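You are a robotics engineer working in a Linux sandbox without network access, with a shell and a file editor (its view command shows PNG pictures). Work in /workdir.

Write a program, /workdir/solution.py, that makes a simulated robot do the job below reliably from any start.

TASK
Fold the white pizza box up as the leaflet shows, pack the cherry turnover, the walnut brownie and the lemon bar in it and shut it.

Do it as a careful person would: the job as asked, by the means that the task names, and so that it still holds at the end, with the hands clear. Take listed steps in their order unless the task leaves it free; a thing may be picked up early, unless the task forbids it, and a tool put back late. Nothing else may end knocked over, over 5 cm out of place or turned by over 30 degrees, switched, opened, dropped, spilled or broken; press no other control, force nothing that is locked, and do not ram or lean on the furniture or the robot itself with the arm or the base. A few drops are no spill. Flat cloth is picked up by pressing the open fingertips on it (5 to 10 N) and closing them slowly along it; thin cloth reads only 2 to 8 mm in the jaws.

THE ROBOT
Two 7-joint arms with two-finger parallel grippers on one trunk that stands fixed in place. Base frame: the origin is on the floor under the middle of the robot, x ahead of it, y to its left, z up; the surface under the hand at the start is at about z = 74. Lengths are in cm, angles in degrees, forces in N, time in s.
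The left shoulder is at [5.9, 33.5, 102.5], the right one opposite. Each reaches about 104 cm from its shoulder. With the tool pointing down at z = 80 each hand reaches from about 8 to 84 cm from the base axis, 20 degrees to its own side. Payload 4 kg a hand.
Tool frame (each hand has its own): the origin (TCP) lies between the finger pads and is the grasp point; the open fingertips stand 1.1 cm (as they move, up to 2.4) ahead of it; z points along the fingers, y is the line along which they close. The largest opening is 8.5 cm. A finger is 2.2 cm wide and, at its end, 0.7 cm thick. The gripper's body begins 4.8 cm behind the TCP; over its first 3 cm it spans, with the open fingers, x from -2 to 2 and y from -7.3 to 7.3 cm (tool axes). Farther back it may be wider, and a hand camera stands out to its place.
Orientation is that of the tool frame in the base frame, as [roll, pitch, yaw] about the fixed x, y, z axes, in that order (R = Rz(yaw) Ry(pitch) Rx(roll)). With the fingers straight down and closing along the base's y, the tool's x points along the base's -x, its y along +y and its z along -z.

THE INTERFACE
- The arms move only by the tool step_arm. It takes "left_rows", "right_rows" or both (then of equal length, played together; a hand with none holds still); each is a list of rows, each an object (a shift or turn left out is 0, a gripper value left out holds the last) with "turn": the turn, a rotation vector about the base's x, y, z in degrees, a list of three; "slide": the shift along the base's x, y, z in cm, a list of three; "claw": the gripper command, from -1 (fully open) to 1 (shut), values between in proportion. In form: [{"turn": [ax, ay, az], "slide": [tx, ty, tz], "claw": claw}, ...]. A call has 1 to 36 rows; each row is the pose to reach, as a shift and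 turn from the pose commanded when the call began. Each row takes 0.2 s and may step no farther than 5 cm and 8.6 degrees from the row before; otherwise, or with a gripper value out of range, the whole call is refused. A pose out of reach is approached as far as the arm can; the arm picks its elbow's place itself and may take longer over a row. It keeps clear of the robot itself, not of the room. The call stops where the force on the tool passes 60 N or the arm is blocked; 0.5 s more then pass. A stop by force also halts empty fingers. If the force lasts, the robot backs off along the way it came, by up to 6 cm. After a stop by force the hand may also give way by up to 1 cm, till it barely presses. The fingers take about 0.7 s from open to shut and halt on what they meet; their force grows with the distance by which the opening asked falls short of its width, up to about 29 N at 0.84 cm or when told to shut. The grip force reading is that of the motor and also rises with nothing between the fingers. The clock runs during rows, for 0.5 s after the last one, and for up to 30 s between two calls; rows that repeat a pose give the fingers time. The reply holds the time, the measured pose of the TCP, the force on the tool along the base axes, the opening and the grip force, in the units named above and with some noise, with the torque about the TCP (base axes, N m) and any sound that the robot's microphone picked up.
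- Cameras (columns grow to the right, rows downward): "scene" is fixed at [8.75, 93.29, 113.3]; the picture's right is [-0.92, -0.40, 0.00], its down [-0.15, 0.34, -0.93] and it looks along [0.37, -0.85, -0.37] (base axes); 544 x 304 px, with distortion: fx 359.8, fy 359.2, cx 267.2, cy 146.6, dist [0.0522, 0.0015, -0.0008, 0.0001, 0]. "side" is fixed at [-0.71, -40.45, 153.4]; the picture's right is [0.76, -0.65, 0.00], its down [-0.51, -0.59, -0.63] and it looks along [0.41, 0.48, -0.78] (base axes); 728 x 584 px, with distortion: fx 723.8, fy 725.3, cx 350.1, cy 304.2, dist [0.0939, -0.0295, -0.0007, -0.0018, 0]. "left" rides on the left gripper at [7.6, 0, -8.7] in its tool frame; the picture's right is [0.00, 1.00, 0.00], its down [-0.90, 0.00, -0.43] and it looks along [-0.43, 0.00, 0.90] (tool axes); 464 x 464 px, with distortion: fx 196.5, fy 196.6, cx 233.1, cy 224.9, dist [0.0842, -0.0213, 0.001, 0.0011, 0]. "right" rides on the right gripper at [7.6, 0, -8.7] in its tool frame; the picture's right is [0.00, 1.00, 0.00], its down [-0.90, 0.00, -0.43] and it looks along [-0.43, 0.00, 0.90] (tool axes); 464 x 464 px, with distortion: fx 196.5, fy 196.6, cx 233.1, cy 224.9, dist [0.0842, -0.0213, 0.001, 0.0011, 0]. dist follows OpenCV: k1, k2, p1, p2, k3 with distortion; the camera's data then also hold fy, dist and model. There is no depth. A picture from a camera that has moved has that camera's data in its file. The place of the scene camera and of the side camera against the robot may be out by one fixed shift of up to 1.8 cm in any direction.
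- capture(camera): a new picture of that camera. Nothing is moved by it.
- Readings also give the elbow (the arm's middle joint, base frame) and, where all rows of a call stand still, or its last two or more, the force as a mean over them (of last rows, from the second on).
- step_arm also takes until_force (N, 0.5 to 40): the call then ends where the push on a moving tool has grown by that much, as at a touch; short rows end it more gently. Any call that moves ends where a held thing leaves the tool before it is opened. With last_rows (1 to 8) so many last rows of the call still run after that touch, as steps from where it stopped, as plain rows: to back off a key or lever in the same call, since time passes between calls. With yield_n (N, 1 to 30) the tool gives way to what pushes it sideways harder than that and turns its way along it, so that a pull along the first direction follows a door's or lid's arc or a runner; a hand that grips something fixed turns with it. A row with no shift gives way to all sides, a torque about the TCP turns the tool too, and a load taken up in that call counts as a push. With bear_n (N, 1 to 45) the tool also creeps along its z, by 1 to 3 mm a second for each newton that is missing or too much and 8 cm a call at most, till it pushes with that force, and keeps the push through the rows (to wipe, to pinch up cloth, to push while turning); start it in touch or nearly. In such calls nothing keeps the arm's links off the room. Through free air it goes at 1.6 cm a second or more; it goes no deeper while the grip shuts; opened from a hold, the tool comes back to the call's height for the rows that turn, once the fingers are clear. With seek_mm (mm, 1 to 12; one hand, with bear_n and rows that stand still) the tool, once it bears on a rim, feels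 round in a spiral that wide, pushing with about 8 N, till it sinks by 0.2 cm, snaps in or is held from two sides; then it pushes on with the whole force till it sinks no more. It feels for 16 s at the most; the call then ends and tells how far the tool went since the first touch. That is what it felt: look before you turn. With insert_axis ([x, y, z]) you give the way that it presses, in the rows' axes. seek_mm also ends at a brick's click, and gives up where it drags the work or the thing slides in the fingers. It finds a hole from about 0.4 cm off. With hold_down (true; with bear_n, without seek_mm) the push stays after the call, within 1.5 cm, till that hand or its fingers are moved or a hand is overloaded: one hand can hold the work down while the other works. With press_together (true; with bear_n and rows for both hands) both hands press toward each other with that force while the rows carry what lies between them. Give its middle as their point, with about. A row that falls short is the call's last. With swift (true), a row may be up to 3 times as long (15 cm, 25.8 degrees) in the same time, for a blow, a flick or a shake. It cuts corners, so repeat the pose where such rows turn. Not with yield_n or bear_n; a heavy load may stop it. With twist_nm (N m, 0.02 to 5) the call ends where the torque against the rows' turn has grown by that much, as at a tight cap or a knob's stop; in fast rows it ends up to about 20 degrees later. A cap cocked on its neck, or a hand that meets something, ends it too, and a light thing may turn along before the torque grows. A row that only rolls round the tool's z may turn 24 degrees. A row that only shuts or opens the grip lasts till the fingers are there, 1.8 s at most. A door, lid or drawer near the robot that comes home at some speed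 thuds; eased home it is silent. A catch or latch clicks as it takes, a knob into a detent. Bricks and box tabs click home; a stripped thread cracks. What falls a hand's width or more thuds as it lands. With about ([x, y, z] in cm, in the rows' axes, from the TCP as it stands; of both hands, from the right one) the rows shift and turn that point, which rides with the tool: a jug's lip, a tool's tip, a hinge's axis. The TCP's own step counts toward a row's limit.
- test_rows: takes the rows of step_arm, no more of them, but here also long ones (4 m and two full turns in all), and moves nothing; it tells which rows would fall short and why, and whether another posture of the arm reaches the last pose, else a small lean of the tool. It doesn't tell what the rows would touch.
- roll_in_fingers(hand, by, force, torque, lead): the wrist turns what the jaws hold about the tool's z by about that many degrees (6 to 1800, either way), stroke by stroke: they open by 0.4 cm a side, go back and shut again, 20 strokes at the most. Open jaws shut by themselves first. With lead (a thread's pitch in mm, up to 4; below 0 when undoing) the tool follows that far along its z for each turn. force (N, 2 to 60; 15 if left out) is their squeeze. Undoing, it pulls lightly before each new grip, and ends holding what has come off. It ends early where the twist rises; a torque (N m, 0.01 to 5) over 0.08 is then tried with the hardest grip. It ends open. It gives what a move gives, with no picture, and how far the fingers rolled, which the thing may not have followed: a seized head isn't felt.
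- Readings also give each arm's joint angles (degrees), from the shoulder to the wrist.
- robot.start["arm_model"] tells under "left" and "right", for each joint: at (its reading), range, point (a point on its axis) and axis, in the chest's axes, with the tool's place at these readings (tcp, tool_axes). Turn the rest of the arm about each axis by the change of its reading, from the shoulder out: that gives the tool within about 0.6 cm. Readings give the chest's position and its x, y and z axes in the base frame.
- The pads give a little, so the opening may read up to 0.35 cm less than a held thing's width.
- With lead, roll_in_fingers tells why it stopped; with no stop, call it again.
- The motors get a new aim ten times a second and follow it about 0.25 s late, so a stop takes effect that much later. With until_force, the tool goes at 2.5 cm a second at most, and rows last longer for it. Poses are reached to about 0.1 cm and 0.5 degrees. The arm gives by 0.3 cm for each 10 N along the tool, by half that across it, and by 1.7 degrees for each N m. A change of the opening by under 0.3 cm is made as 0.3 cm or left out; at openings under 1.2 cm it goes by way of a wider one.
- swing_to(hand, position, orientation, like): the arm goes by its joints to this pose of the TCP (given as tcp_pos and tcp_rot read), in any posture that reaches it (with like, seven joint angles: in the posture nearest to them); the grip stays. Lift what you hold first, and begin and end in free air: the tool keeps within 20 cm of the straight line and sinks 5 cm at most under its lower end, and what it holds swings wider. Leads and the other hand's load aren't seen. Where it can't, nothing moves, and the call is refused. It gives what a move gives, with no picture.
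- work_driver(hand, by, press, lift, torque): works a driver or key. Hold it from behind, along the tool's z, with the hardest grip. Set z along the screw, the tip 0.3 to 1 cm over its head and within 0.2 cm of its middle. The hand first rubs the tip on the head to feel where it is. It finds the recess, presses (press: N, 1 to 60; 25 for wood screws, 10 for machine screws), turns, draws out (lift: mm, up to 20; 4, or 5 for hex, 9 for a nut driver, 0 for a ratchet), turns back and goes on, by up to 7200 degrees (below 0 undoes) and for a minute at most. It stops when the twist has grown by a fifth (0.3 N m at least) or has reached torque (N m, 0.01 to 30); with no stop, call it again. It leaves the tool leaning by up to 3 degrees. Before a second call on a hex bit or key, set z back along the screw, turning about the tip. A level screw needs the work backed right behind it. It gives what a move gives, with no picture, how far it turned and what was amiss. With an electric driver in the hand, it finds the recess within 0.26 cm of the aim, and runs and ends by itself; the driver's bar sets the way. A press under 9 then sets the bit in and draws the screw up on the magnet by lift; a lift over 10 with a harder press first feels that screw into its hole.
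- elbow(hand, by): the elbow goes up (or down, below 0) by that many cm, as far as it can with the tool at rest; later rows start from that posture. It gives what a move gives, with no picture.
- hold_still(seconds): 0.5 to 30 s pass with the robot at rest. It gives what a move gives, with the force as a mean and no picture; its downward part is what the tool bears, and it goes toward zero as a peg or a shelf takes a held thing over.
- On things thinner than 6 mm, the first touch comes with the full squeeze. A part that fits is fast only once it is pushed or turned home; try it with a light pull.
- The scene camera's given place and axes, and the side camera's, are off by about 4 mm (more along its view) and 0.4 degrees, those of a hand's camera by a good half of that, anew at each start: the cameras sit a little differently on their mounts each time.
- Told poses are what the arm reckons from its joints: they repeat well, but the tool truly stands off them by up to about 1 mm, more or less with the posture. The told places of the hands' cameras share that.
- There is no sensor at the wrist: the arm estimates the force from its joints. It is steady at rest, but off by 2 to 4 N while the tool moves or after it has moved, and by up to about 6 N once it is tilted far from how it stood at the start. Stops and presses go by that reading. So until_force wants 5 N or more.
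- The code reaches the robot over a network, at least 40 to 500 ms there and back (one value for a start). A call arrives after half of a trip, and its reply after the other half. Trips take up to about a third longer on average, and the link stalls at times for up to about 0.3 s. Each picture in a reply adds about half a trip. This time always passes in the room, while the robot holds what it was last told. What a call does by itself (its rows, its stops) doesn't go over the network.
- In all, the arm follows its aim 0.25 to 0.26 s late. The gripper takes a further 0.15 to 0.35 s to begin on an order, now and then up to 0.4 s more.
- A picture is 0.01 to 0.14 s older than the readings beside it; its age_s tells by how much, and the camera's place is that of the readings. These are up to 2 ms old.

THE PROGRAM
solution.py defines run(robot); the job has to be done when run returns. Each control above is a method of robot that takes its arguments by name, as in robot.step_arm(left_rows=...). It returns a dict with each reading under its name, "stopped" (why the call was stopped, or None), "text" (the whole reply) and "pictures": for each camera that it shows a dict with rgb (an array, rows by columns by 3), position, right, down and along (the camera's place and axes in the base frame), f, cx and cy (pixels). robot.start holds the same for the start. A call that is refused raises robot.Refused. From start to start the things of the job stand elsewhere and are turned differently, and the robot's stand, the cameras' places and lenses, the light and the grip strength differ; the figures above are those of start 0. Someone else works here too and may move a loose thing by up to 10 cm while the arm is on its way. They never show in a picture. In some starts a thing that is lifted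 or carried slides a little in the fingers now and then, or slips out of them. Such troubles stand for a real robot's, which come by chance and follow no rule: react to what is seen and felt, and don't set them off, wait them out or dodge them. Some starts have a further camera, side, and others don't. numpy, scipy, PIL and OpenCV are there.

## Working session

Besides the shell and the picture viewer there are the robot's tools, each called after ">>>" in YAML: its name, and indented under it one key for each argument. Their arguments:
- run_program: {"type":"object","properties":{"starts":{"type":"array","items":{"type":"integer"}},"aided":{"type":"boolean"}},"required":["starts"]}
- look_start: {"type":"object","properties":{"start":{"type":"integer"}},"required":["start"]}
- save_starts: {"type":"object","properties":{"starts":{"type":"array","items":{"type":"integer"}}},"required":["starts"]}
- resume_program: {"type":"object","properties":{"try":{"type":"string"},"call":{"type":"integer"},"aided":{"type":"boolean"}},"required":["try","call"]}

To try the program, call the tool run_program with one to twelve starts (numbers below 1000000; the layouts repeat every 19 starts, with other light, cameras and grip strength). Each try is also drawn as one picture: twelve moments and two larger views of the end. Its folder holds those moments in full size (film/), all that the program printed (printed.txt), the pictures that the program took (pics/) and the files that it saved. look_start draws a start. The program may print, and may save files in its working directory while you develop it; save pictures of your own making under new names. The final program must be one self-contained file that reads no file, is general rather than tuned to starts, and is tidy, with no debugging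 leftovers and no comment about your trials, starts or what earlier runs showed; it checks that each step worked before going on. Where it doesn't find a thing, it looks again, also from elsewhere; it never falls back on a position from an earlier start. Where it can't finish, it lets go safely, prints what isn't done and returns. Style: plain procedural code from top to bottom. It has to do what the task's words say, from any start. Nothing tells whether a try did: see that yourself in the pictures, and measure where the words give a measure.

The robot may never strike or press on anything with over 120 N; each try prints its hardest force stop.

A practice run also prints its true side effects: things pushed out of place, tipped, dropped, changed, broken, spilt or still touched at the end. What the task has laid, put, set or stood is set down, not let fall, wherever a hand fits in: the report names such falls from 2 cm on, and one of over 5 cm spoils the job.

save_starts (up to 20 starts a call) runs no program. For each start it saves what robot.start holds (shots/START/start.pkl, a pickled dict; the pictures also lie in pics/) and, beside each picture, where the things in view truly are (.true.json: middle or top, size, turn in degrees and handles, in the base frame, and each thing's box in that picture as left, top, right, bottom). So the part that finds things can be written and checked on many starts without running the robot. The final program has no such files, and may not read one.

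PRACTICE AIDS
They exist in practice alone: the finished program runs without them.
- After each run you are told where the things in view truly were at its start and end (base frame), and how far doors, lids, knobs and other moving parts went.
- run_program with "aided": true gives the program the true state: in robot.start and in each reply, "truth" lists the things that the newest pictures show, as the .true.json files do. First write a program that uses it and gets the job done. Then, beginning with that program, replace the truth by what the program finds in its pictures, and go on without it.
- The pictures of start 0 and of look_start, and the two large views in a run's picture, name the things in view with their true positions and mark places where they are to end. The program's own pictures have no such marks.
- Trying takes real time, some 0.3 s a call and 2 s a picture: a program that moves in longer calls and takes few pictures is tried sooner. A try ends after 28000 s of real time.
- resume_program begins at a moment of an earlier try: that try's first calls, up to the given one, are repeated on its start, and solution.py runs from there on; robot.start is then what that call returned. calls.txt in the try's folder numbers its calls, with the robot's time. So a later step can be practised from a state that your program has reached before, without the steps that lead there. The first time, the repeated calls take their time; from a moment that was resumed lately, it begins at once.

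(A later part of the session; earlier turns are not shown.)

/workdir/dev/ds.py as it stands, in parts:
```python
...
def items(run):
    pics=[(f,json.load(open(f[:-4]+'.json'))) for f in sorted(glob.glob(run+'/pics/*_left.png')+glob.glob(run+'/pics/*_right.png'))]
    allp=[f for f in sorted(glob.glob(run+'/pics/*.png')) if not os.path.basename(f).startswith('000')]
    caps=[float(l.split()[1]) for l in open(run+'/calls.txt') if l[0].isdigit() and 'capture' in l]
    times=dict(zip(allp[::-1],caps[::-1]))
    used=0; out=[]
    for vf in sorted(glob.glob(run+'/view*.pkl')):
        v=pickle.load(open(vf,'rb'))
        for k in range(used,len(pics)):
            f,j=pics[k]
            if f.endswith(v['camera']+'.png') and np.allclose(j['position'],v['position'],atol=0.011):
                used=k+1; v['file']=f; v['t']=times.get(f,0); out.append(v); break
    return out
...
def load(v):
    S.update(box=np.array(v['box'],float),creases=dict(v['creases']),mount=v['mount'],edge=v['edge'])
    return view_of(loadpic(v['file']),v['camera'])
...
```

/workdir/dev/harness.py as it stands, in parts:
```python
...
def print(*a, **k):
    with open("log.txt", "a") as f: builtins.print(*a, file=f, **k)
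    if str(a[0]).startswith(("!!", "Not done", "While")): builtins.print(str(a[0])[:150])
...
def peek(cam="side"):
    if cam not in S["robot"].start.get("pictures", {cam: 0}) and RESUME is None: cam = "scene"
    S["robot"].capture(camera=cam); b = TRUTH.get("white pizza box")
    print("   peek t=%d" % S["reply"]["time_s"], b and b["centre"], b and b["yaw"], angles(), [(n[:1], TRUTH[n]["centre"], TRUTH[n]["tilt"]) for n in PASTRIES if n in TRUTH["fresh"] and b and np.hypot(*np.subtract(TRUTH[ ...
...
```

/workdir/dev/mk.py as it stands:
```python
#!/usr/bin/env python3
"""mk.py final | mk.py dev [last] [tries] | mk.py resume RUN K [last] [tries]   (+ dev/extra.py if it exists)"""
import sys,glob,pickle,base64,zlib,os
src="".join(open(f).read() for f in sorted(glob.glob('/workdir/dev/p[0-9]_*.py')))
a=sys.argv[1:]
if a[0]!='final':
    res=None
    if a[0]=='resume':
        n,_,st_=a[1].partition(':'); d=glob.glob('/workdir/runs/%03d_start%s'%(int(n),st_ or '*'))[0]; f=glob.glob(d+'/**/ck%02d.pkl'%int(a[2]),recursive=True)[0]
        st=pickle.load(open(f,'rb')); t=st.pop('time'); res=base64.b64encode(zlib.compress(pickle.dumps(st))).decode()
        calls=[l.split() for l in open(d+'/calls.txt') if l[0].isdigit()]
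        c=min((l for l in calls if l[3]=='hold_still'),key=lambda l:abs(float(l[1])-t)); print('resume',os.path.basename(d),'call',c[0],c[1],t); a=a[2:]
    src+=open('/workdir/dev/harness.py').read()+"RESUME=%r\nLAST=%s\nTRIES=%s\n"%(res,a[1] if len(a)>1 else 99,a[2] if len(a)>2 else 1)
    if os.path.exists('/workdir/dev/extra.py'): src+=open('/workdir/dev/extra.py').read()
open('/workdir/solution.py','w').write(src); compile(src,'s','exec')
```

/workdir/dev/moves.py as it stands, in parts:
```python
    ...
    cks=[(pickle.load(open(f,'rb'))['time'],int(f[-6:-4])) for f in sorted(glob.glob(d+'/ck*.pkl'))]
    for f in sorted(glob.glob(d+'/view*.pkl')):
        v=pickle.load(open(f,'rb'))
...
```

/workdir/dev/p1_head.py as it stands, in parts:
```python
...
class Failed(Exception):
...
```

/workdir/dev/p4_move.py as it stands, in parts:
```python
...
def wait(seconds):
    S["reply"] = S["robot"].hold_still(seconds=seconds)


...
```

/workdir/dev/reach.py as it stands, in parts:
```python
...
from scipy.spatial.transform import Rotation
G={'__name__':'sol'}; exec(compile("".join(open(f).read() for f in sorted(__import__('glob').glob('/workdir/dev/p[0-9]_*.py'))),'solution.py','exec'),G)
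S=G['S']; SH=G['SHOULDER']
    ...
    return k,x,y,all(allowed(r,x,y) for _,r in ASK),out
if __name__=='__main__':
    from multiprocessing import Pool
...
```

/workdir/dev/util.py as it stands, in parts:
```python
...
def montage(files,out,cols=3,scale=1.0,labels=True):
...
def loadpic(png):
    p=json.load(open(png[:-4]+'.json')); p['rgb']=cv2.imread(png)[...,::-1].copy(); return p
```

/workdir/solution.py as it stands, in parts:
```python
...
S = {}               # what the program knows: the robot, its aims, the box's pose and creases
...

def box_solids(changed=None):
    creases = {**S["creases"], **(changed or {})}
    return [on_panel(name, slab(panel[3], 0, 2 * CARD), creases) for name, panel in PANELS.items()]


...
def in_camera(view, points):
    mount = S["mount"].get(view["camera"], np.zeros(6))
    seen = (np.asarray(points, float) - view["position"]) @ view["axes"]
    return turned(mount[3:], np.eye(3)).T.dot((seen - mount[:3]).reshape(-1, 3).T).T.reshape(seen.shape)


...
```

```bash
cd /workdir; for s in 215 211 208 210; do echo "--- $s"; awk '/^== 5/{f=1} /^== 7/{f=0} f' runs/049_start$s/log.txt | cut -c1-190; done; awk '/^== 11/{f=1} /^== 12/{f=0} f' runs/049_start215/log.txt | cut -c1-190
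```

```text
--- 215
== 5 raising the front wall t=450.0
   look r t=453 [45.69 10.95  0.57] err [-0.01 -0.05  0.09] moved 0.0 74/0.87 LBE=94 LFE=84 LS=84 RBE=96 RFE=82 RS=85
   room: things 8 [('c', [43.2, -26.2, 75.0]), ('w', [42.9, -16.7, 74.9]), ('l', [63.7, -9.9, 75.0])]
   lift [ 1.   29.42  0.03  0.56] held 0.46
== 6 locking the front wall t=490.3
   pinch 2.11 18.4 N [0.09 0.45 0.55] [ 0.1  -8.79  1.57] [0.5 6.1 5.4]
   press l [-2.5 -2.4 40.6] [ 0.9  -0.59  2.8 ] [ 6.96 -9.16  5.23]
   before release: opening 2.05 [ 6.95 -9.16  5.22] [-2.8 -2.3 40.7]
   peek t=539 [45.6, 10.7, 74.2] 1.0 FW=89 IW=71 LBE=94 LFE=90 LS=90 RBE=96 RFE=90 RS=90 WT=91 []
   pinch 1.87 18.3 N [0.09 0.21 0.55] [ 0.11 -9.03  1.56] [-1.3 -0.7  3.4]
   press l [-3.5 -0.1 43.4] [ 0.86 -0.39  2.84] [ 6.98 -9.12  5.3 ]
   before release: opening 1.80 [ 6.97 -9.13  5.3 ] [-3.6 -0.1 43.5]
   peek t=558 [45.6, 10.9, 74.2] 1.0 FW=89 IW=83 LBE=94 LFE=90 LS=90 RBE=96 RFE=90 RS=90 WT=83 []
   pinch 1.32 15.8 N [0.06 0.19 0.61] [ 0.08 -9.05  1.61] [-1.   0.5  2.6]
   press l [-0.6 -1.5 40.6] [ 0.92 -0.48  2.8 ] [ 6.97 -9.21  5.47]
   before release: opening 1.56 [ 6.97 -9.21  5.47] [-0.8 -1.4 40.6]
   peek t=578 [45.6, 11.1, 74.2] 1.0 FW=89 IW=104 LBE=94 LFE=90 LS=90 RBE=96 RFE=90 RS=90 WT=71 []
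   creases -> {'front': 90, 'rim': 88, 'inner': 92} FW=89 IW=103 LBE=94 LFE=90 LS=90 RBE=96 RFE=90 RS=90 WT=71
   look r t=594 [45.54 11.22  1.18] err [-0.06  0.12  0.18] moved 0.5 139/0.99 FW=89 IW=103 LBE=94 LFE=90 LS=90 RBE=96 RFE=90 RS=90 WT=71
!! While locking the front wall: the front wall's tabs have not caught. t=594 ['lock_front']
   peek t=594 [45.6, 11.1, 74.1] 1.0 FW=89 IW=103 LBE=94 LFE=90 LS=90 RBE=96 RFE=90 RS=90 WT=71 []
   place None edge 26.5
   look l t=615 [45.66 11.21  1.07] err [0.06 0.11 0.1 ] moved 0.2 106/0.95 FW=89 IW=103 LBE=94 LFE=90 LS=90 RBE=96 RFE=90 RS=90 WT=71
   press l [-2.3 -0.3 36.1] [ 0.53 -0.1   1.61] [0.08 5.04 0.58]
   >> t=641 STOP stopped in row 6 (right hand): the held thing left the tool; the commanded pose is now the measured one L [-2.3, 0.5, 4.5] R [-1.0, 0.8, 2.0]
   >> t=648 STOP stopped in row 7 (right hand): the held thing left the tool; the commanded pose is now the measured one L [-3.0, 1.2, 5.1] R [-0.2, 0.3, 0.1]
   pinch 0.97 2.0 N [ 0.05  0.09 -0.05] [ 0.06 -9.18  0.95] [ 1.9  0.6 -0.7]
   >> t=661 heard: click, click
   press l [-2.1  0.1 43.4] [ 0.86 -0.65  2.79] [ 7.01 -9.12  5.25]
   before release: opening 1.65 [ 7.01 -9.1   5.25] [-1.9  0.3 43.4]
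   peek t=667 [45.5, 11.4, 74.2] 1.0 FW=90 IW=86 LBE=94 LFE=90 LS=90 RBE=96 RFE=90 RS=90 WT=94 []
   look r t=682 [45.51 11.49  1.19] err [0.01 0.09 0.19] moved 0.3 139/0.99 FW=89 IW=85 LBE=94 LFE=90 LS=90 RBE=96 RFE=90 RS=90 WT=94
   look l t=694 [45.52 11.4   1.06] err [ 0.02 -0.    0.08] moved 0.1 115/1.00 FW=89 IW=85 LBE=94 LFE=90 LS=90 RBE=96 RFE=90 RS=90 WT=94
   press l [-3.1 -0.4 49.1] [ 0.79 -0.85  2.78] [-4.03 -9.31  4.97]
   before release: opening 8.50 [-4.03 -9.31  4.97] [-3.1 -0.4 49.1]
   peek t=706 [45.5, 11.4, 74.3] 1.0 FW=90 IW=84 LBE=94 LFE=90 LS=90 RBE=96 RFE=90 RS=90 WT=95 []
--- 211
== 5 raising the front wall t=465.4
   look r t=468 [45.91 27.09 -0.05] err [-0.09 -0.01 -0.05] moved 0.1 71/0.88 LBE=95 LFE=83 LS=84 RBE=94 RFE=81 RS=84
   lift [ 1.   29.42  0.27  0.57] held 0.36
== 6 locking the front wall t=503.7
   >> t=530 STOP stopped in row 4 (right hand): the held thing left the tool; the commanded pose is now the measured one L [1.0, -1.2, 2.2] R [0.9, -0.2, 0.1]
   pinch 0.95 4.1 N [-0.12  0.1   0.33] [-0.13 -9.16  1.33] [-1.2  1.   4.8]
   >> t=544 heard: click, click
   press l [ 1.2 -2.  49.2] [ 1.01 -0.36  2.81] [ 6.92 -9.36  5.29]
   before release: opening 1.60 [ 6.92 -9.35  5.27] [ 1.3 -1.9 48.8]
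   peek t=548 [46.1, 27.1, 74.3] 0.0 FW=90 IW=90 LBE=95 LFE=90 LS=89 RBE=94 RFE=90 RS=89 WT=90 []
   look r t=563 [45.91 27.05  0.4 ] err [-0.09 -0.05  0.4 ] moved 0.2 148/0.97 FW=89 IW=90 LBE=95 LFE=90 LS=89 RBE=94 RFE=90 RS=89 WT=89
   look l t=575 [45.93 27.02  0.45] err [-0.07 -0.08  0.21] moved 0.0 91/1.00 FW=89 IW=90 LBE=95 LFE=90 LS=89 RBE=94 RFE=90 RS=89 WT=89
   press l [ 0.6 -0.6 52.7] [ 0.83 -0.47  2.44] [-4.14 -9.25  4.99]
   before release: opening 8.50 [-4.14 -9.25  4.99] [ 0.6 -0.6 52.7]
   peek t=586 [46.0, 27.1, 74.3] 0.0 FW=90 IW=87 LBE=95 LFE=90 LS=90 RBE=94 RFE=90 RS=90 WT=93 []
--- 208
== 5 raising the front wall t=414.7
   look r t=417 [45.93 15.09 -0.17] err [ 0.03  0.09 -0.17] moved 0.1 72/0.87 LBE=94 LFE=83 LS=84 RBE=97 RFE=82 RS=86
   room: things 14 [('c', [44.0, -24.8, 75.0]), ('w', [41.4, -12.0, 74.9]), ('l', [53.2, -16.8, 75.0])]
!! While raising the front wall: something lies in the way of the fingers. t=422 ['raise_front', 'raise_panel', 'check_room', 'check_room']
   peek t=422 [45.9, 15.0, 74.1] 0.0 LBE=94 LFE=83 LS=84 RBE=97 RFE=82 RS=86 []
   place [46. 16.  0.] edge 31.5
   look r t=447 [45.95 14.91 -0.19] err [ 0.05 -0.09 -0.19] moved 0.2 75/1.00 LBE=94 LFE=83 LS=84 RBE=97 RFE=82 RS=86
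   look r t=461 [46.12 15.99 -0.28] err [ 0.02 -0.11 -0.28] moved 0.3 75/0.99 LBE=94 LFE=83 LS=88 RBE=97 RFE=82 RS=86
   look l t=469 [46.13 16.18 -0.28] err [ 0.03  0.08 -0.28] moved 0.2 113/0.97 LBE=94 LFE=83 LS=88 RBE=97 RFE=82 RS=86
   press l [ 0.4 -1.2 31.7] [ 0.64 -0.06  1.56] [0.07 5.   0.58]
   look r t=487 [46.13 16.17 -0.3 ] err [ 0.03  0.07 -0.3 ] moved 0.0 72/0.88 LBE=94 LFE=83 LS=88 RBE=97 RFE=82 RS=86
   room: things 11 [('c', [44.0, -24.8, 75.0]), ('w', [41.4, -12.0, 74.9]), ('l', [53.2, -16.8, 75.0])]
   lift [ 1.   29.42  0.1   0.52] held 0.44
== 6 locking the front wall t=522.2
   pinch 1.75 37.8 N [0.15 0.33 0.69] [ 0.15 -8.89  1.7 ] [-0.7 -0.9 10. ]
   press l [ 2.2 -0.1 40.7] [ 0.97 -0.45  2.78] [ 6.95 -9.15  5.39]
   >> t=567 heard: click, click
   before release: opening 1.58 [ 6.95 -9.07  5.26] [ 2.  -0.2 40.1]
   peek t=567 [46.0, 16.5, 74.2] 0.0 FW=90 IW=86 LBE=93 LFE=90 LS=90 RBE=96 RFE=90 RS=90 WT=94 []
   look r t=582 [46.01 16.49 -0.15] err [ 0.01  0.09 -0.15] moved 0.4 139/0.98 FW=89 IW=86 LBE=93 LFE=90 LS=90 RBE=96 RFE=90 RS=90 WT=93
   look l t=593 [46.04 16.41 -0.33] err [ 0.04  0.01 -0.09] moved 0.1 112/1.00 FW=89 IW=86 LBE=93 LFE=90 LS=90 RBE=96 RFE=90 RS=90 WT=93
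   press l [-0.2  2.1 50.9] [ 0.92 -0.73  2.75] [-4.16 -9.08  4.97]
   before release: opening 8.50 [-4.16 -9.08  4.97] [-0.2  2.1 50.9]
   peek t=604 [46.0, 16.4, 74.2] 0.0 FW=90 IW=85 LBE=93 LFE=90 LS=90 RBE=96 RFE=90 RS=90 WT=94 []
--- 210
== 5 raising the front wall t=472.8
   look r t=475 [41.81 10.02  0.38] err [-0.09 -0.18  0.14] moved 0.2 46/0.82,47/0.84,47/0.84 LBE=96 LFE=83 LS=87 RBE=95 RFE=82 RS=87
   room: things 4 [('c', [38.0, -21.1, 75.0]), ('w', [61.3, -6.0, 74.9]), ('l', [48.1, -19.4, 75.0])]
   lift [ 1.   29.42  0.1   0.63] held 0.46
== 6 locking the front wall t=512.0
   pinch 0.96 8.1 N [-0.11  0.06 -0.21] [-0.12 -9.21  0.79] [ 0.3  4.1 -2.1]
   >> t=549 heard: click, click
   >> t=550 STOP stopped in row 1 (right hand): the held thing left the tool; the commanded pose is now the measured one L [1.4, 0.7, 1.1] R [0.3, 1.2, 0.7]
   press l [ 1.8  2.8 45.8] [ 0.93 -0.51  2.81] [ 6.89 -9.24  5.26]
   before release: opening 1.65 [ 6.87 -9.32  5.26] [ 2.3  2.4 45.9]
   peek t=556 [41.8, 10.1, 74.3] 0.0 FW=90 IW=85 LBE=96 LFE=90 LS=90 RBE=95 RFE=90 RS=90 WT=95 []
   look r t=571 [41.81  9.95  0.7 ] err [ 0.01 -0.15  0.7 ] moved 0.2 140/0.97 FW=90 IW=85 LBE=96 LFE=90 LS=90 RBE=95 RFE=90 RS=90 WT=95
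   look l t=582 [41.72  9.96  0.63] err [-0.08 -0.14  0.63] moved 0.1 90/1.00 FW=90 IW=85 LBE=96 LFE=90 LS=90 RBE=95 RFE=90 RS=90 WT=95
   press l [ 1.   0.6 50.2] [ 0.76 -0.87  2.77] [-4.1  -9.24  4.99]
   before release: opening 8.50 [-4.1  -9.24  4.99] [ 1.   0.6 50.2]
   peek t=593 [41.8, 10.1, 74.3] 0.0 FW=90 IW=85 LBE=96 LFE=90 LS=90 RBE=95 RFE=90 RS=90 WT=95 []
== 11 packing the walnut brownie t=1087.9
   look r t=1092 [47.15  7.72  0.32] err [0.05 0.02 0.32] moved 0.0 125/1.00 FW=89 IW=85 LBE=93 LFE=90 LS=90 LF=82 RBE=96 RFE=90 RS=90 WT=94
   inside None [('w', [42.9, -16.7, 74.9], 158.0, 0), ('l', [63.7, -9.9, 75.0], -116.0, 0)]
   place None edge 26.5
   see walnut brownie [ 42.87 -16.62 158.66] true ([42.9, -16.7, 74.9], 158.0, 0) ['36/1.00', '36/1.00']
   see walnut brownie [ 42.94 -16.6  158.29] true ([42.9, -16.7, 74.9], 158.0, 0) ['40/1.00', '40/1.00']
   see walnut brownie [ 42.91 -16.6  158.4 ] true ([42.9, -16.7, 74.9], 158.0, 0) ['40/1.00', '40/1.00']
   grip reads 3.92 1.0 N True
   >> t=1118 STOP stopped in row 8 (right hand): the held thing left the tool; the commanded pose is now the measured one L [-1.1, 0.6, -1.8] R [-1.1, 0.3, 1.4]
   grip reads 3.85 0.1 N False
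!! While packing the walnut brownie: the pastry has slipped out of the fingers. t=1121 ['<lambda>', 'pack', 'move_pastry', 'go']
   peek t=1121 [47.1, 7.7, 74.1] 0.0 FW=89 IW=85 LBE=93 LFE=90 LS=90 LF=82 RBE=96 RFE=90 RS=90 WT=94 [('c', [47.0, 3.9, 75.3], 0)]
   grip reads 3.85 0.0 N False
   look r t=1143 [47.16  7.7   0.33] err [0.06 0.   0.33] moved 0.0 127/1.00 FW=89 IW=85 LBE=93 LFE=90 LS=90 LF=82 RBE=96 RFE=90 RS=90 WT=94
   inside None [('w', [44.6, -10.6, 74.9], 144.0, 0), ('l', [63.7, -9.9, 75.0], -116.0, 0)]
   place None edge 26.5
   see walnut brownie [ 44.63 -10.5  143.9 ] true ([44.6, -10.6, 74.9], 144.0, 0) ['40/1.00', '40/1.00']
   see walnut brownie [ 44.67 -10.48 143.78] true ([44.6, -10.6, 74.9], 144.0, 0) ['40/1.00', '40/1.00']
   see walnut brownie [ 44.65 -10.47 143.68] true ([44.6, -10.6, 74.9], 144.0, 0) ['40/1.00', '40/1.00']
   grip reads 3.96 1.0 N True
   grip reads 3.96 0.8 N True
   look r t=1186 [47.15  7.71  0.39] err [0.05 0.01 0.39] moved 0.0 125/1.00 FW=89 IW=85 LBE=93 LFE=90 LS=90 LF=82 RBE=96 RFE=90 RS=90 WT=94
   inside (array([ 3.4,  3.5, 90. ]), array([7.4, 4.2])) [('w', [50.5, 11.1, 75.2], 91.0, 0), ('l', [63.7, -9.9, 75.0], -116.0, 0)]
```

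```bash
cd /workdir && cat > dev/extra.py <<'EOF'

_tuck_flap = tuck_flap
ONCE = []
def tuck_flap():
    if not ONCE:
        ONCE.append(1); raise Failed("test: giving up before the tuck")
    peek(); _tuck_flap()
EOF
python3 dev/mk.py resume 49:210 13 99 4
```

```text
resume 049_start210 call 440 1102.0 1102.0
```

>>> resume_program:
  try: "049_start210"
  call: 440
  aided: true

```text
start 210: the program ran to its end; ended at 1398 s after 99 calls; force stops 0; side effects: none; picture: runs/050_start210/film.png
truly, at the start (base frame, cm): white pizza box middle [34.6, 7.1, 74.1], turned 7.0 degrees; cherry turnover middle [38.0, -21.1, 75.0], turned 106.0 degrees; white pizza box inside top [34.6, 7.3, 74.3], turned 7.0 degrees; walnut brownie middle [61.3, -6.0, 74.9], turned 180.0 degrees; lemon bar middle [48.1, -19.4, 75.0], turned -24.0 degrees; box leaflet middle [67.7, 21.9, 87.3], turned -87.0 degrees; white pizza box right back ear middle [44.7, 20.4, 74.1], turned to 0.0 degrees (shut 90.0, open 0.0); white pizza box right side middle [46.1, 8.5, 74.1], turned to 0.0 degrees (shut 90.0, open 0.0); white pizza box back wall middle [33.2, 19.1, 74.1], turned to -0.0 degrees (shut 90.0, open 0.0); white pizza box right lid wing middle [42.3, 32.2, 74.1], turned to 0.0 degrees (shut 90.0, open 0.0); white pizza box right front ear middle [47.5, -3.7, 74.1], turned to -0.0 degrees (shut 90.0, open 0.0); white pizza box lid middle [31.8, 30.6, 74.1], turned to 0.0 degrees (shut 90.0, open 0.0); white pizza box front wall middle [36.0, -4.9, 74.1], turned to -0.0 degrees (shut 90.0, open 0.0); white pizza box wall top middle [36.4, -7.6, 74.1], turned to -0.0 degrees (shut 90.0, open 0.0); white pizza box inner wall middle [36.7, -10.3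, 74.1], turned to 0.0 degrees (shut 90.0, open 0.0); white pizza box left back ear middle [21.7, 17.7, 74.1], turned to 0.0 degrees (shut 90.0, open 0.0)
truly, at the end (base frame, cm): white pizza box middle [40.9, 7.7, 74.1], turned 2.0 degrees; cherry turnover middle [41.1, 3.6, 75.3], turned -178.0 degrees; white pizza box inside top [40.9, 7.9, 74.3], turned 2.0 degrees; walnut brownie middle [44.1, 11.1, 75.2], turned 92.0 degrees; lemon bar middle [37.4, 11.0, 75.3], turned -87.0 degrees; white pizza box wall top middle [41.2, -1.6, 79.0], turned to 89.9 degrees (shut 90.0, open 0.0); white pizza box lid middle [40.8, 8.4, 79.0], turned to 91.8 degrees (shut 90.0, open 0.0); white pizza box lid flap middle [41.1, -0.8, 77.1], turned to 87.9 degrees (shut 90.0, open 0.0); white pizza box inner wall middle [41.1, -1.2, 76.6], turned to 89.2 degrees (shut 90.0, open 0.0); white pizza box front wall middle [41.2, -2.0, 76.6], turned to 89.4 degrees (shut 90.0, open 0.0); white pizza box left lid wing middle [32.1, 7.8, 77.1], turned to 88.7 degrees (shut 90.0, open 0.0); white pizza box right lid wing middle [49.6, 8.3, 77.1], turned to 87.9 degrees (shut 90.0, open 0.0); white pizza box left side middle [31.7, 7.4, 76.6], turned to 90.0 degrees (shut 90.0, open 0.0); white pizza box right side middle [50.0, 8.0, 76.6], turned to 90.2 degrees (shut 90.0, open 0.0); white pizza box back wall middle [40.6, 17.5, 76.6], turned to 87.8 degrees (shut 90.0, open 0.0); white pizza box left back ear middle [34.1, 16.7, 76.5], turned to 93.7 degrees (shut 90.0, open 0.0)
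truly, parts that move: white pizza box right back ear turns from 90 (shut) to 0 (open) degrees: 0 at the start, -49 to 159.9 on the way, 94.3 at the end; white pizza box right side turns from 90 (shut) to 0 (open) degrees: 0 at the start, 0 to 151.8 on the way, 90.2 at the end; white pizza box back wall turns from 90 (shut) to 0 (open) degrees: -0 at the start, -1.5 to 90.7 on the way, 87.8 at the end; white pizza box right lid wing turns from 90 (shut) to 0 (open) degrees: 0 at the start, 0 to 146.3 on the way, 87.9 at the end; white pizza box right front ear turns from 90 (shut) to 0 (open) degrees: -0 at the start, -49 to 138.8 on the way, 89.6 at the end; white pizza box lid turns from 90 (shut) to 0 (open) degrees: 0 at the start, -0.6 to 92.4 on the way, 91.8 at the end; white pizza box front wall turns from 90 (shut) to 0 (open) degrees: -0 at the start, -0 to 90.8 on the way, 89.4 at the end; white pizza box wall top turns from 90 (shut) to 0 (open) degrees: -0 at the start, -0 to 97.8 on the way, 89.9 at the end
!! While shutting the lid: test: giving up before the tuck. t=1244
```

```bash
cd /workdir && cut -c1-190 runs/050_start210/log.txt
```

```text
== 13 shutting the lid t=1103.3
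   look r t=1109 [44.04  8.08  0.34] err [ 0.14 -0.02  0.34] moved 0.2 219/0.99 FW=89 IW=86 LBE=96 LFE=90 LLW=89 LS=90 LF=84 RBE=95 RFE=90 RS=90 WT=93
   place [41.  8.  0.] edge 21.5
   look r t=1119 [44.01  8.14  0.42] err [0.11 0.04 0.42] moved 0.1 120/0.99 FW=89 IW=86 LBE=96 LFE=90 LS=90 LF=84 RBE=95 RFE=90 RS=90 WT=93
   look r t=1133 [41.09  8.06  0.41] err [ 0.09 -0.04  0.41] moved 0.2 121/0.99 FW=89 IW=86 LBE=96 LFE=90 LS=90 LF=84 RBE=95 RFE=90 RS=90 WT=93
   look r t=1143 [40.97  8.02  0.65] err [-0.03 -0.08  0.65] moved 0.2 79/0.62,80/0.62,80/0.62 FW=89 IW=86 LBE=96 LFE=90 LS=90 LF=84 RBE=95 RFE=90 RS=90 WT=93
   look l t=1160 [41.03  7.89  0.68] err [ 0.13 -0.11  0.44] moved 0.1 166/0.99 FW=90 IW=87 LBE=96 LFE=90 LS=90 LF=84 RFE=90 RLW=87 RS=90 WT=93
!! While shutting the lid: test: giving up before the tuck. t=1244 ['shut_lid', 'tuck_flap']
   peek t=1244 [40.9, 8.2, 74.1] 1.0 BW=91 IW=88 LBE=95 LLW=89 LS=90 L=72 LF=84 RBE=95 RLW=88 RS=90 WT=91 [('c', [41.0, 4.1, 75.3], 0), ('w', [44.2, 11.5, 75.2], 0), ('l', [37.5, 11.5, 75.3]
   creases -> {'back': 60, 'lid': 25} FW=89 IW=88 LFE=90 LLW=89 LS=90 L=40 LF=84 RFE=90 RLW=88 RS=90 WT=91
   creases -> {'back': 34, 'lid': 0} FW=89 IW=88 LFE=90 LLW=89 LS=90 L=40 LF=84 RFE=90 RLW=88 RS=90 WT=91
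   look r t=1262 [40.99  8.04  1.43] err [ 0.09 -0.06  0.43] moved 0.4 195/0.89 FW=89 IW=88 LFE=90 LLW=89 LS=90 L=40 LF=84 RFE=90 RLW=88 RS=90 WT=91
   place None edge 21.5
   look r t=1270 [40.87  7.89  1.45] err [-0.03 -0.21  0.45] moved 0.2 75/0.57,74/0.57,75/0.57,88/0.62,91/0.63,0/0.00 FW=89 IW=88 LBE=95 LFE=90 LLW=89 LS=90 L=40 LF=84 RFE=90 RS=90 WT=91
   peek t=1314 [40.8, 8.0, 74.1] 1.0 BW=87 IW=89 LBE=94 LLW=89 LS=90 L=76 LF=84 RBE=94 RLW=88 RS=90 WT=90 [('c', [41.0, 3.9, 75.3], 0), ('w', [44.1, 11.3, 75.2], 0), ('l', [37.4, 11.3, 75.3]
   look r t=1318 [40.79  7.92  1.72] err [-0.01 -0.08  0.72] moved 0.2 128/0.88 BW=87 FW=89 LBE=94 LLW=89 LS=90 L=76 LF=84 RBE=94 RLW=88 RS=90 WT=90
   look r t=1376 [40.94  7.69  2.19] err [ 0.04 -0.01  0.19] moved 0.3 181/1.00 FW=89 IW=89 LFE=90 LLW=89 LS=90 L=92 LF=88 RFE=90 RLW=88 RS=90 WT=90
   peek t=1397 [40.9, 7.7, 74.1] 2.0 FW=89 IW=89 LFE=90 LLW=89 LS=90 L=92 LF=88 RFE=90 RLW=88 RS=90 WT=90 [('c', [41.1, 3.6, 75.3], 0), ('w', [44.1, 11.1, 75.2], 0), ('l', [37.4, 11.0, 75.3]
```

View /workdir/runs/050_start210/film.png

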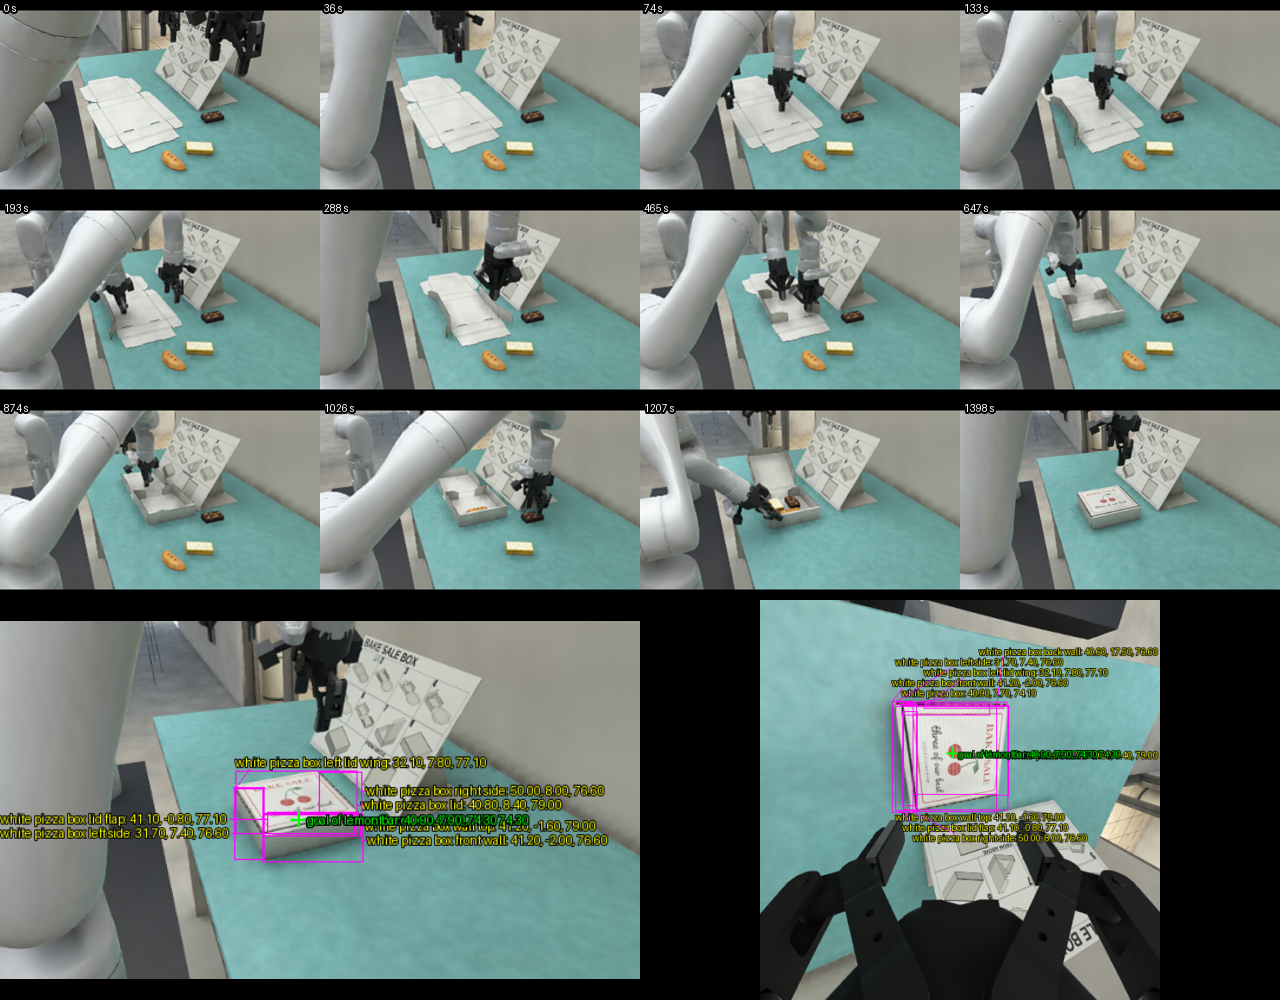

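```bash
cd /workdir && python3 - <<'EOF'
import glob,re,collections
low=collections.defaultdict(list)
for f in sorted(glob.glob('runs/04[3-9]_*/log.txt')):
    k=None;n=0
    for l in open(f):
        if l.startswith('=='): k=int(l.split()[1]); n=0
        if l.startswith('   look'):
            n+=1; fits=re.findall(r'(\d+)/(\d\.\d\d)',l)
            if fits and (float(fits[0][1])<0.75 or int(fits[0][0])<40): low[k,n,l.split()[1]].append(f.split('/')[1][-3:]+':'+','.join(a+'/'+b for a,b in fits[::3]))
for k in sorted(low): print(k,len(low[k]),' '.join(low[k])[:420])
EOF
ls runs/050_start210/pics | tr '\n' ' '
```

```text
(0, 5, 'r') 1 111:86/0.69
(1, 2, 'r') 1 115:49/0.34,102/0.69
(8, 1, 'r') 1 104:83/0.74
(8, 2, 'l') 1 111:78/0.61
(8, 3, 'r') 1 130:80/0.67
(8, 4, 'l') 1 130:78/0.65
(9, 1, 'r') 1 210:96/0.72
(12, 2, 'r') 1 116:0/0.00
(13, 2, 'r') 7 103:85/0.69 107:92/0.72 110:95/0.74 114:78/0.61 117:89/0.72 118:86/0.66 129:91/0.72
(13, 4, 'r') 4 106:79/0.65 114:120/0.74 115:69/0.56,74/0.70 210:78/0.61
499_right.json 499_right.png 503_right.json 503_right.png 510_right.json 510_right.png 514_right.json 514_right.png 520_left.json 520_left.png 533_left.json 533_left.png 543_side.json 543_side.png 553_right.json 553_right.png 556_right.json 556_right.png 560_right.json 560_right.png 573_side.json 573_side.png 576_right.json 576_right.png 595_right.json 595_right.png 597_side.json 597_side.png 
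```

```bash
cd /workdir && ls runs/049_start210/view* | tail -12 | tr '\n' ' '; cat > dev/t11.py <<'EOF'
"""Draw a saved view's outline points: green = agrees, red = in sight but not found, blue = found but off."""
import sys,glob,pickle,numpy as np,cv2
sys.path.insert(0,'/workdir/dev'); from util import *
G={'__name__':'sol'}; exec(compile("".join(open(f).read() for f in sorted(glob.glob('/workdir/dev/p[0-9]_*.py'))),'solution.py','exec'),G); S=G['S']
def views(run):
    pics=[loadpic(f) for f in sorted(glob.glob(run+'/pics/*.png')) if f.endswith(('left.png','right.png'))]
    for f in sorted(glob.glob(run+'/view*.pkl')):
        st=pickle.load(open(f,'rb')); pic=min(pics,key=lambda p:np.linalg.norm(np.subtract(p['position'],st['position'])))
        yield f,st,pic
def draw(st,pic):
    S.update({n:st[n] for n in ('box','creases','mount','edge')}); v=G['view_of'](pic,st['camera']); solids=G['box_solids']()
    bent=[G['box_solids']({n:a+(9 if a<0 else 4)}) for n,a in S['creases'].items() if a]
    place,count,share=G['fit'](v,solids,S['box'],bent,0.5)
    mix,_=G['outline'](v,solids,place); at=G['pixels'](v,mix@G['placed'](np.vstack(solids),place)); m,_=G['edges'](v,solids,place,0.5)
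    im=cv2.resize(pic['rgb'][...,::-1],None,fx=1.5,fy=1.5)
    for p in at: cv2.circle(im,tuple(np.int32(p*1.5).tolist()),2,(0,0,255),-1)
    for p in m[3]: cv2.circle(im,tuple(np.int32(p*1.5).tolist()),2,(0,255,0),-1)
    cv2.putText(im,'%d/%.2f'%(count,share),(5,20),0,0.7,(0,0,255),2); return im,count,share
if __name__=='__main__':
    ims=[]
    for run in sys.argv[1:]:
        for f,st,pic in views(run):
            if st['camera']=='right' and st['creases']['flap'] and not st['creases']['back'] and pic['along'][0]>0.7: ims.append(draw(st,pic)[0]); break
    montage(ims,'/workdir/dev/a.png',2)
EOF
OMP_NUM_THREADS=1 python3 dev/t11.py runs/049_start210 runs/044_start115 runs/044_start114 runs/044_start118
```

```text
runs/049_start210/view061.pkl runs/049_start210/view062.pkl runs/049_start210/view063.pkl runs/049_start210/view064.pkl runs/049_start210/view065.pkl runs/049_start210/view066.pkl runs/049_start210/view067.pkl runs/049_start210/view068.pkl runs/049_start210/view069.pkl runs/049_start210/view070.pkl runs/049_start210/view071.pkl runs/049_start210/view072.pkl 
```

View /workdir/dev/a.png

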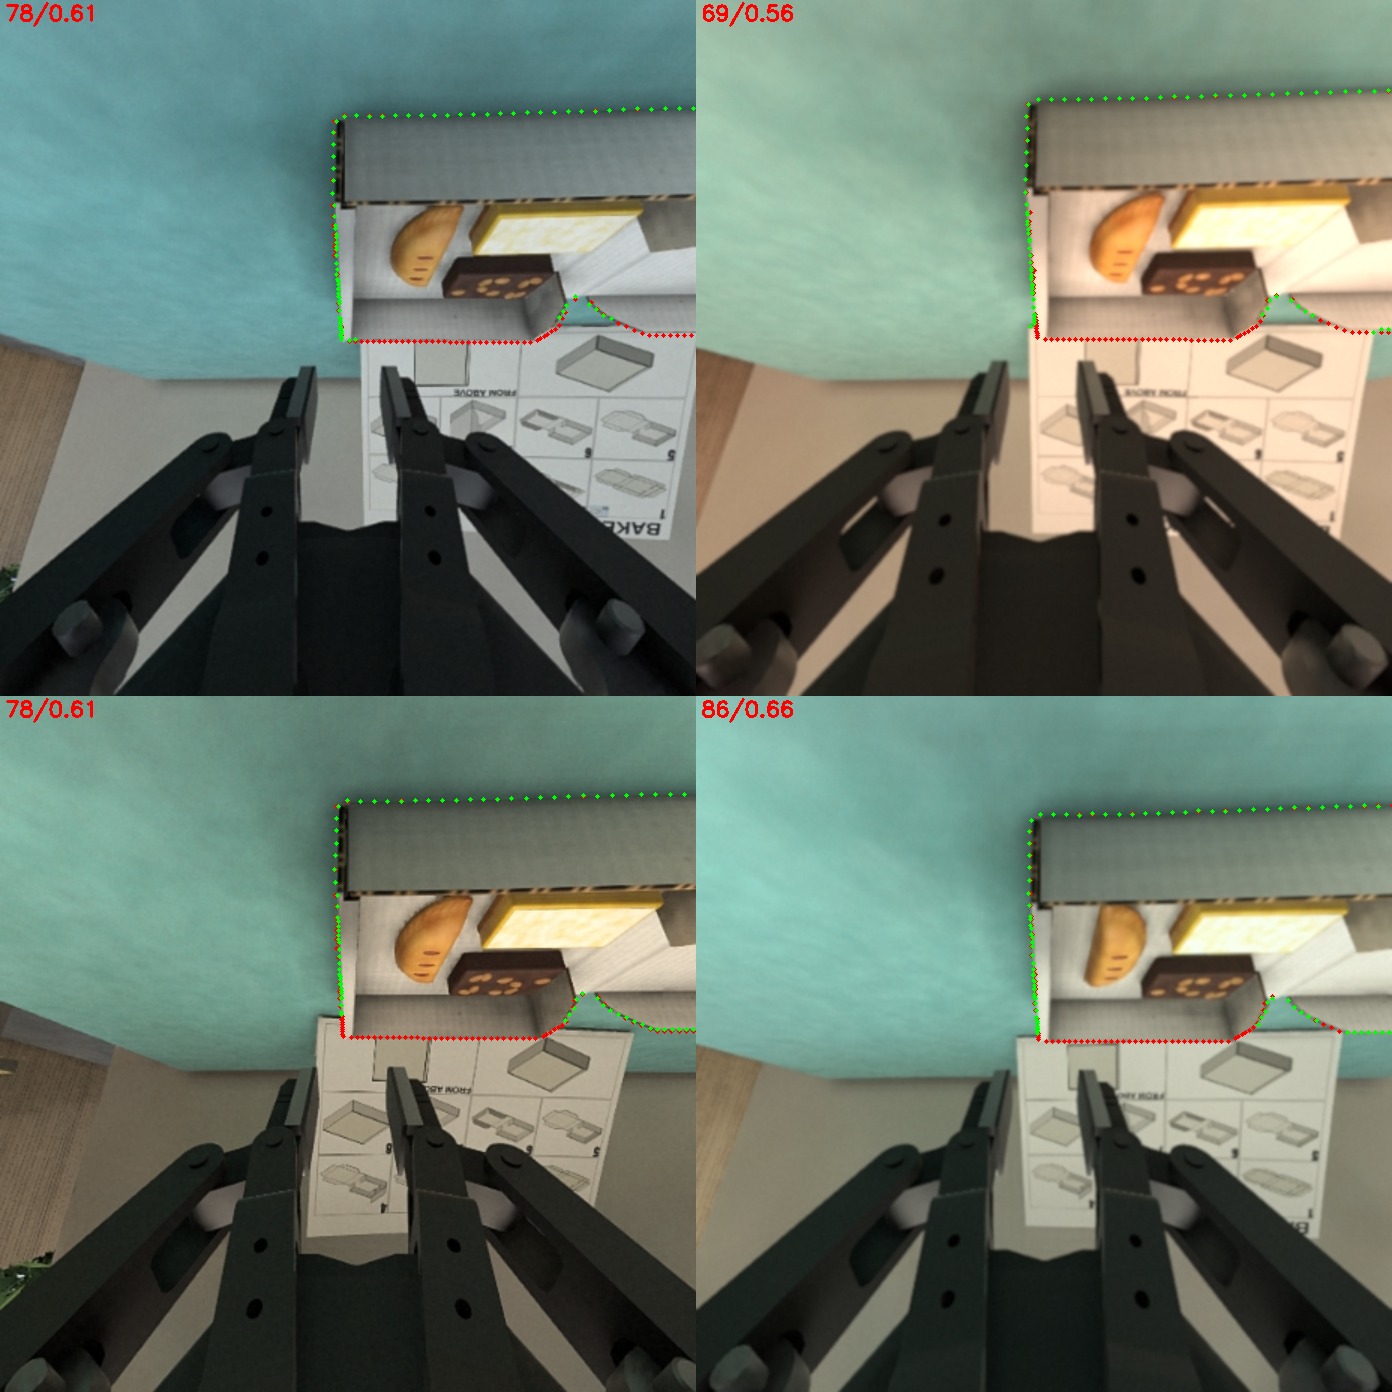

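```bash
cd /workdir && cat > dev/extra.py <<'EOF'

_go = go
ONCE = []
def go(hand, way, *a, **k):
    if k.get("until_force") == 15 and not ONCE:
        ONCE.append(1); _go(hand, way[:4], *a, **k); wait(20); peek(); raise Failed("test: giving up in the tuck")
    _go(hand, way, *a, **k)
_tuck_flap = tuck_flap
def tuck_flap():
    peek(); _tuck_flap()
EOF
python3 dev/mk.py resume 49:210 13 99 4
```

```text
resume 049_start210 call 440 1102.0 1102.0
```

>>> resume_program:
  try: "049_start210"
  call: 440
  aided: true

```text
start 210: the program ran to its end; ended at 1445 s after 112 calls; force stops 0; side effects: none; picture: runs/051_start210/film.png
truly, at the start (base frame, cm): white pizza box middle [34.6, 7.1, 74.1], turned 7.0 degrees; cherry turnover middle [38.0, -21.1, 75.0], turned 106.0 degrees; white pizza box inside top [34.6, 7.3, 74.3], turned 7.0 degrees; walnut brownie middle [61.3, -6.0, 74.9], turned 180.0 degrees; lemon bar middle [48.1, -19.4, 75.0], turned -24.0 degrees; box leaflet middle [67.7, 21.9, 87.3], turned -87.0 degrees; white pizza box right back ear middle [44.7, 20.4, 74.1], turned to 0.0 degrees (shut 90.0, open 0.0); white pizza box right side middle [46.1, 8.5, 74.1], turned to 0.0 degrees (shut 90.0, open 0.0); white pizza box back wall middle [33.2, 19.1, 74.1], turned to -0.0 degrees (shut 90.0, open 0.0); white pizza box right lid wing middle [42.3, 32.2, 74.1], turned to 0.0 degrees (shut 90.0, open 0.0); white pizza box right front ear middle [47.5, -3.7, 74.1], turned to -0.0 degrees (shut 90.0, open 0.0); white pizza box lid middle [31.8, 30.6, 74.1], turned to 0.0 degrees (shut 90.0, open 0.0); white pizza box front wall middle [36.0, -4.9, 74.1], turned to -0.0 degrees (shut 90.0, open 0.0); white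 pizza box wall top middle [36.4, -7.6, 74.1], turned to -0.0 degrees (shut 90.0, open 0.0); white pizza box inner wall middle [36.7, -10.3, 74.1], turned to 0.0 degrees (shut 90.0, open 0.0); white pizza box left back ear middle [21.7, 17.7, 74.1], turned to 0.0 degrees (shut 90.0, open 0.0)
truly, at the end (base frame, cm): white pizza box middle [40.9, 7.5, 74.1], turned 1.0 degrees; cherry turnover middle [41.1, 3.2, 75.3], turned -179.0 degrees; white pizza box inside top [40.9, 7.6, 74.3], turned 1.0 degrees; walnut brownie middle [44.4, 10.4, 75.2], turned 92.0 degrees; lemon bar middle [37.7, 10.4, 75.3], turned -89.0 degrees; white pizza box wall top middle [41.1, -1.9, 79.0], turned to 88.5 degrees (shut 90.0, open 0.0); white pizza box lid flap middle [41.1, -1.1, 77.5], turned to 88.2 degrees (shut 90.0, open 0.0); white pizza box lid middle [40.9, 8.2, 79.2], turned to 91.1 degrees (shut 90.0, open 0.0); white pizza box inner wall middle [41.1, -1.5, 76.6], turned to 90.7 degrees (shut 90.0, open 0.0); white pizza box front wall middle [41.1, -2.2, 76.6], turned to 89.4 degrees (shut 90.0, open 0.0); white pizza box right lid wing middle [49.7, 7.9, 77.3], turned to 88.3 degrees (shut 90.0, open 0.0); white pizza box left lid wing middle [32.2, 7.7, 77.3], turned to 89.0 degrees (shut 90.0, open 0.0); white pizza box right side middle [50.0, 7.6, 76.6], turned to 91.4 degrees (shut 90.0, open 0.0); white pizza box left side middle [31.8, 7.4, 76.6], turned to 91.1 degrees (shut 90.0, open 0.0); white pizza box back wall middle [40.8, 17.2, 76.6], turned to 87.4 degrees (shut 90.0, open 0.0); white pizza box right back ear middle [47.2, 16.8, 76.5], turned to 91.3 degrees (shut 90.0, open 0.0)
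truly, parts that move: white pizza box right back ear turns from 90 (shut) to 0 (open) degrees: 0 at the start, 0 to 94.7 on the way, 91.3 at the end; white pizza box right side turns from 90 (shut) to 0 (open) degrees: 0 at the start, 0 to 91.5 on the way, 91.4 at the end; white pizza box back wall turns from 90 (shut) to 0 (open) degrees: -0 at the start, -0 to 90.7 on the way, 87.4 at the end; white pizza box right lid wing turns from 90 (shut) to 0 (open) degrees: 0 at the start, 0 to 89.7 on the way, 88.3 at the end; white pizza box right front ear turns from 90 (shut) to 0 (open) degrees: -0 at the start, -0 to 89.6 on the way, 89.6 at the end; white pizza box lid turns from 90 (shut) to 0 (open) degrees: 0 at the start, -0.6 to 91.9 on the way, 91.1 at the end; white pizza box front wall turns from 90 (shut) to 0 (open) degrees: -0 at the start, -0 to 89.9 on the way, 89.4 at the end; white pizza box wall top turns from 90 (shut) to 0 (open) degrees: -0 at the start, -0 to 93.4 on the way, 88.5 at the end
!! While shutting the lid: test: giving up in the tuck. t=1287
```

```bash
cd /workdir && cut -c1-200 runs/051_start210/log.txt | tail -22
```

```text
== 13 shutting the lid t=1103.3
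   look r t=1109 [44.08  8.09  0.44] err [ 0.18 -0.01  0.44] moved 0.2 219/0.99 FW=89 IW=86 LBE=96 LLW=89 LS=90 LF=84 RBE=95 RS=90 WT=93
   place [41.  8.  0.] edge 21.5
   look r t=1119 [44.01  8.15  0.35] err [0.11 0.05 0.35] moved 0.1 121/1.00 FW=89 IW=86 LBE=96 LFE=90 LLW=89 LS=90 LF=84 RBE=95 RS=90 WT=93
   look r t=1133 [41.02  8.03  0.1 ] err [0.02 0.13 0.1 ] moved 0.1 104/0.99 FW=89 IW=86 LBE=96 LFE=90 LLW=89 LS=90 LF=84 RBE=95 RS=90 WT=93
   look r t=1143 [40.91  7.91  0.38] err [-0.09  0.01  0.38] moved 0.3 78/0.61,79/0.62,79/0.62 FW=89 IW=86 LBE=96 LFE=90 LLW=89 LS=90 LF=84 RBE=95 RS=90 WT=93
   look l t=1159 [41.01  7.76  0.38] err [ 0.11 -0.14  0.38] moved 0.2 167/1.00 FW=90 IW=87 LBE=96 LFE=90 LS=90 LF=84 RFE=90 RLW=87 RS=90 WT=93
   peek t=1243 [40.9, 8.0, 74.1] 0.0 BW=91 IW=88 LBE=95 LLW=89 LS=90 L=72 LF=84 RBE=95 RLW=88 RS=90 WT=92 [('c', [40.9, 4.0, 75.3], 0), ('w', [44.3, 11.3, 75.2], 0), ('l', [37.5, 11.4, 75.3], 0)]
   look r t=1248 [40.85  8.01  0.83] err [-0.05  0.01  0.83] moved 0.5 153/0.91 BW=91 FW=89 LBE=95 LLW=89 LS=90 L=72 LF=84 RBE=95 RLW=88 RS=90 WT=92
   peek t=1287 [40.9, 7.9, 74.1] 1.0 BW=90 FW=89 IW=88 LBE=95 LLW=89 LS=90 L=77 LF=106 RBE=95 RLW=88 WT=92 [('c', [41.0, 3.8, 75.3], 0), ('w', [44.3, 11.2, 75.2], 0), ('l', [37.5, 11.3, 75.3], 0)]
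!! While shutting the lid: test: giving up in the tuck. t=1287 ['shut_lid', 'tuck_flap', 'tuck_flap', 'go']
   peek t=1287 [40.9, 7.9, 74.1] 1.0 BW=90 FW=89 IW=88 LBE=95 LLW=89 LS=90 L=77 LF=106 RBE=95 RLW=88 WT=92 [('c', [41.0, 3.8, 75.3], 0), ('w', [44.3, 11.2, 75.2], 0), ('l', [37.5, 11.3, 75.3], 0)]
   creases -> {'back': 0, 'lid': 0} FW=89 IW=88 LBE=91 LLW=89 LS=90 L=44 LF=84 RBE=92 RLW=88 RS=90 WT=92
   creases -> {'back': 34} FW=89 IW=88 LBE=91 LLW=89 LS=90 L=44 LF=84 RBE=92 RLW=88 RS=90 WT=92
   look r t=1306 [40.95  7.83  1.42] err [0.05 0.03 0.42] moved 0.3 151/0.70,148/0.69,148/0.69 FW=89 IW=88 LBE=91 LLW=89 LS=90 L=44 LF=84 RBE=92 RLW=88 RS=90 WT=92
   place None edge 21.5
   look r t=1316 [40.9   7.72  1.39] err [-0.   -0.08  0.39] moved 0.1 74/0.57,74/0.57,74/0.57,90/0.62,90/0.62,0/0.00 FW=89 IW=88 LBE=91 LFE=90 LLW=89 LS=90 L=44 LF=84 RLW=88 RS=90 WT=92
   peek t=1360 [41.0, 7.7, 74.1] 1.0 BW=86 IW=91 LBE=91 LLW=89 LS=91 L=78 LF=84 RBE=92 RLW=90 RS=92 WT=88 [('c', [41.1, 3.4, 75.3], 0), ('w', [44.5, 10.6, 75.2], 0), ('l', [37.7, 10.7, 75.3], 0)]
   look r t=1365 [40.92  7.67  1.11] err [-0.08 -0.03  0.11] moved 0.2 131/0.89 BW=86 FW=89 LBE=91 LLW=89 LS=91 L=77 LF=84 RBE=92 RLW=90 RS=92 WT=88
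   look r t=1423 [41.04  7.42  1.23] err [ 0.14 -0.08  0.23] moved 0.3 176/1.00 BW=87 FW=89 IW=91 LLW=89 LS=91 L=91 LF=88 RBE=91 RLW=88 RS=91 WT=88
   peek t=1444 [40.9, 7.5, 74.1] 1.0 BW=87 FW=89 IW=91 LLW=89 LS=91 L=91 LF=88 RBE=91 RLW=88 RS=91 WT=88 [('c', [41.1, 3.2, 75.3], 0), ('w', [44.4, 10.4, 75.2], 0), ('l', [37.7, 10.4, 75.3], 0)]
```

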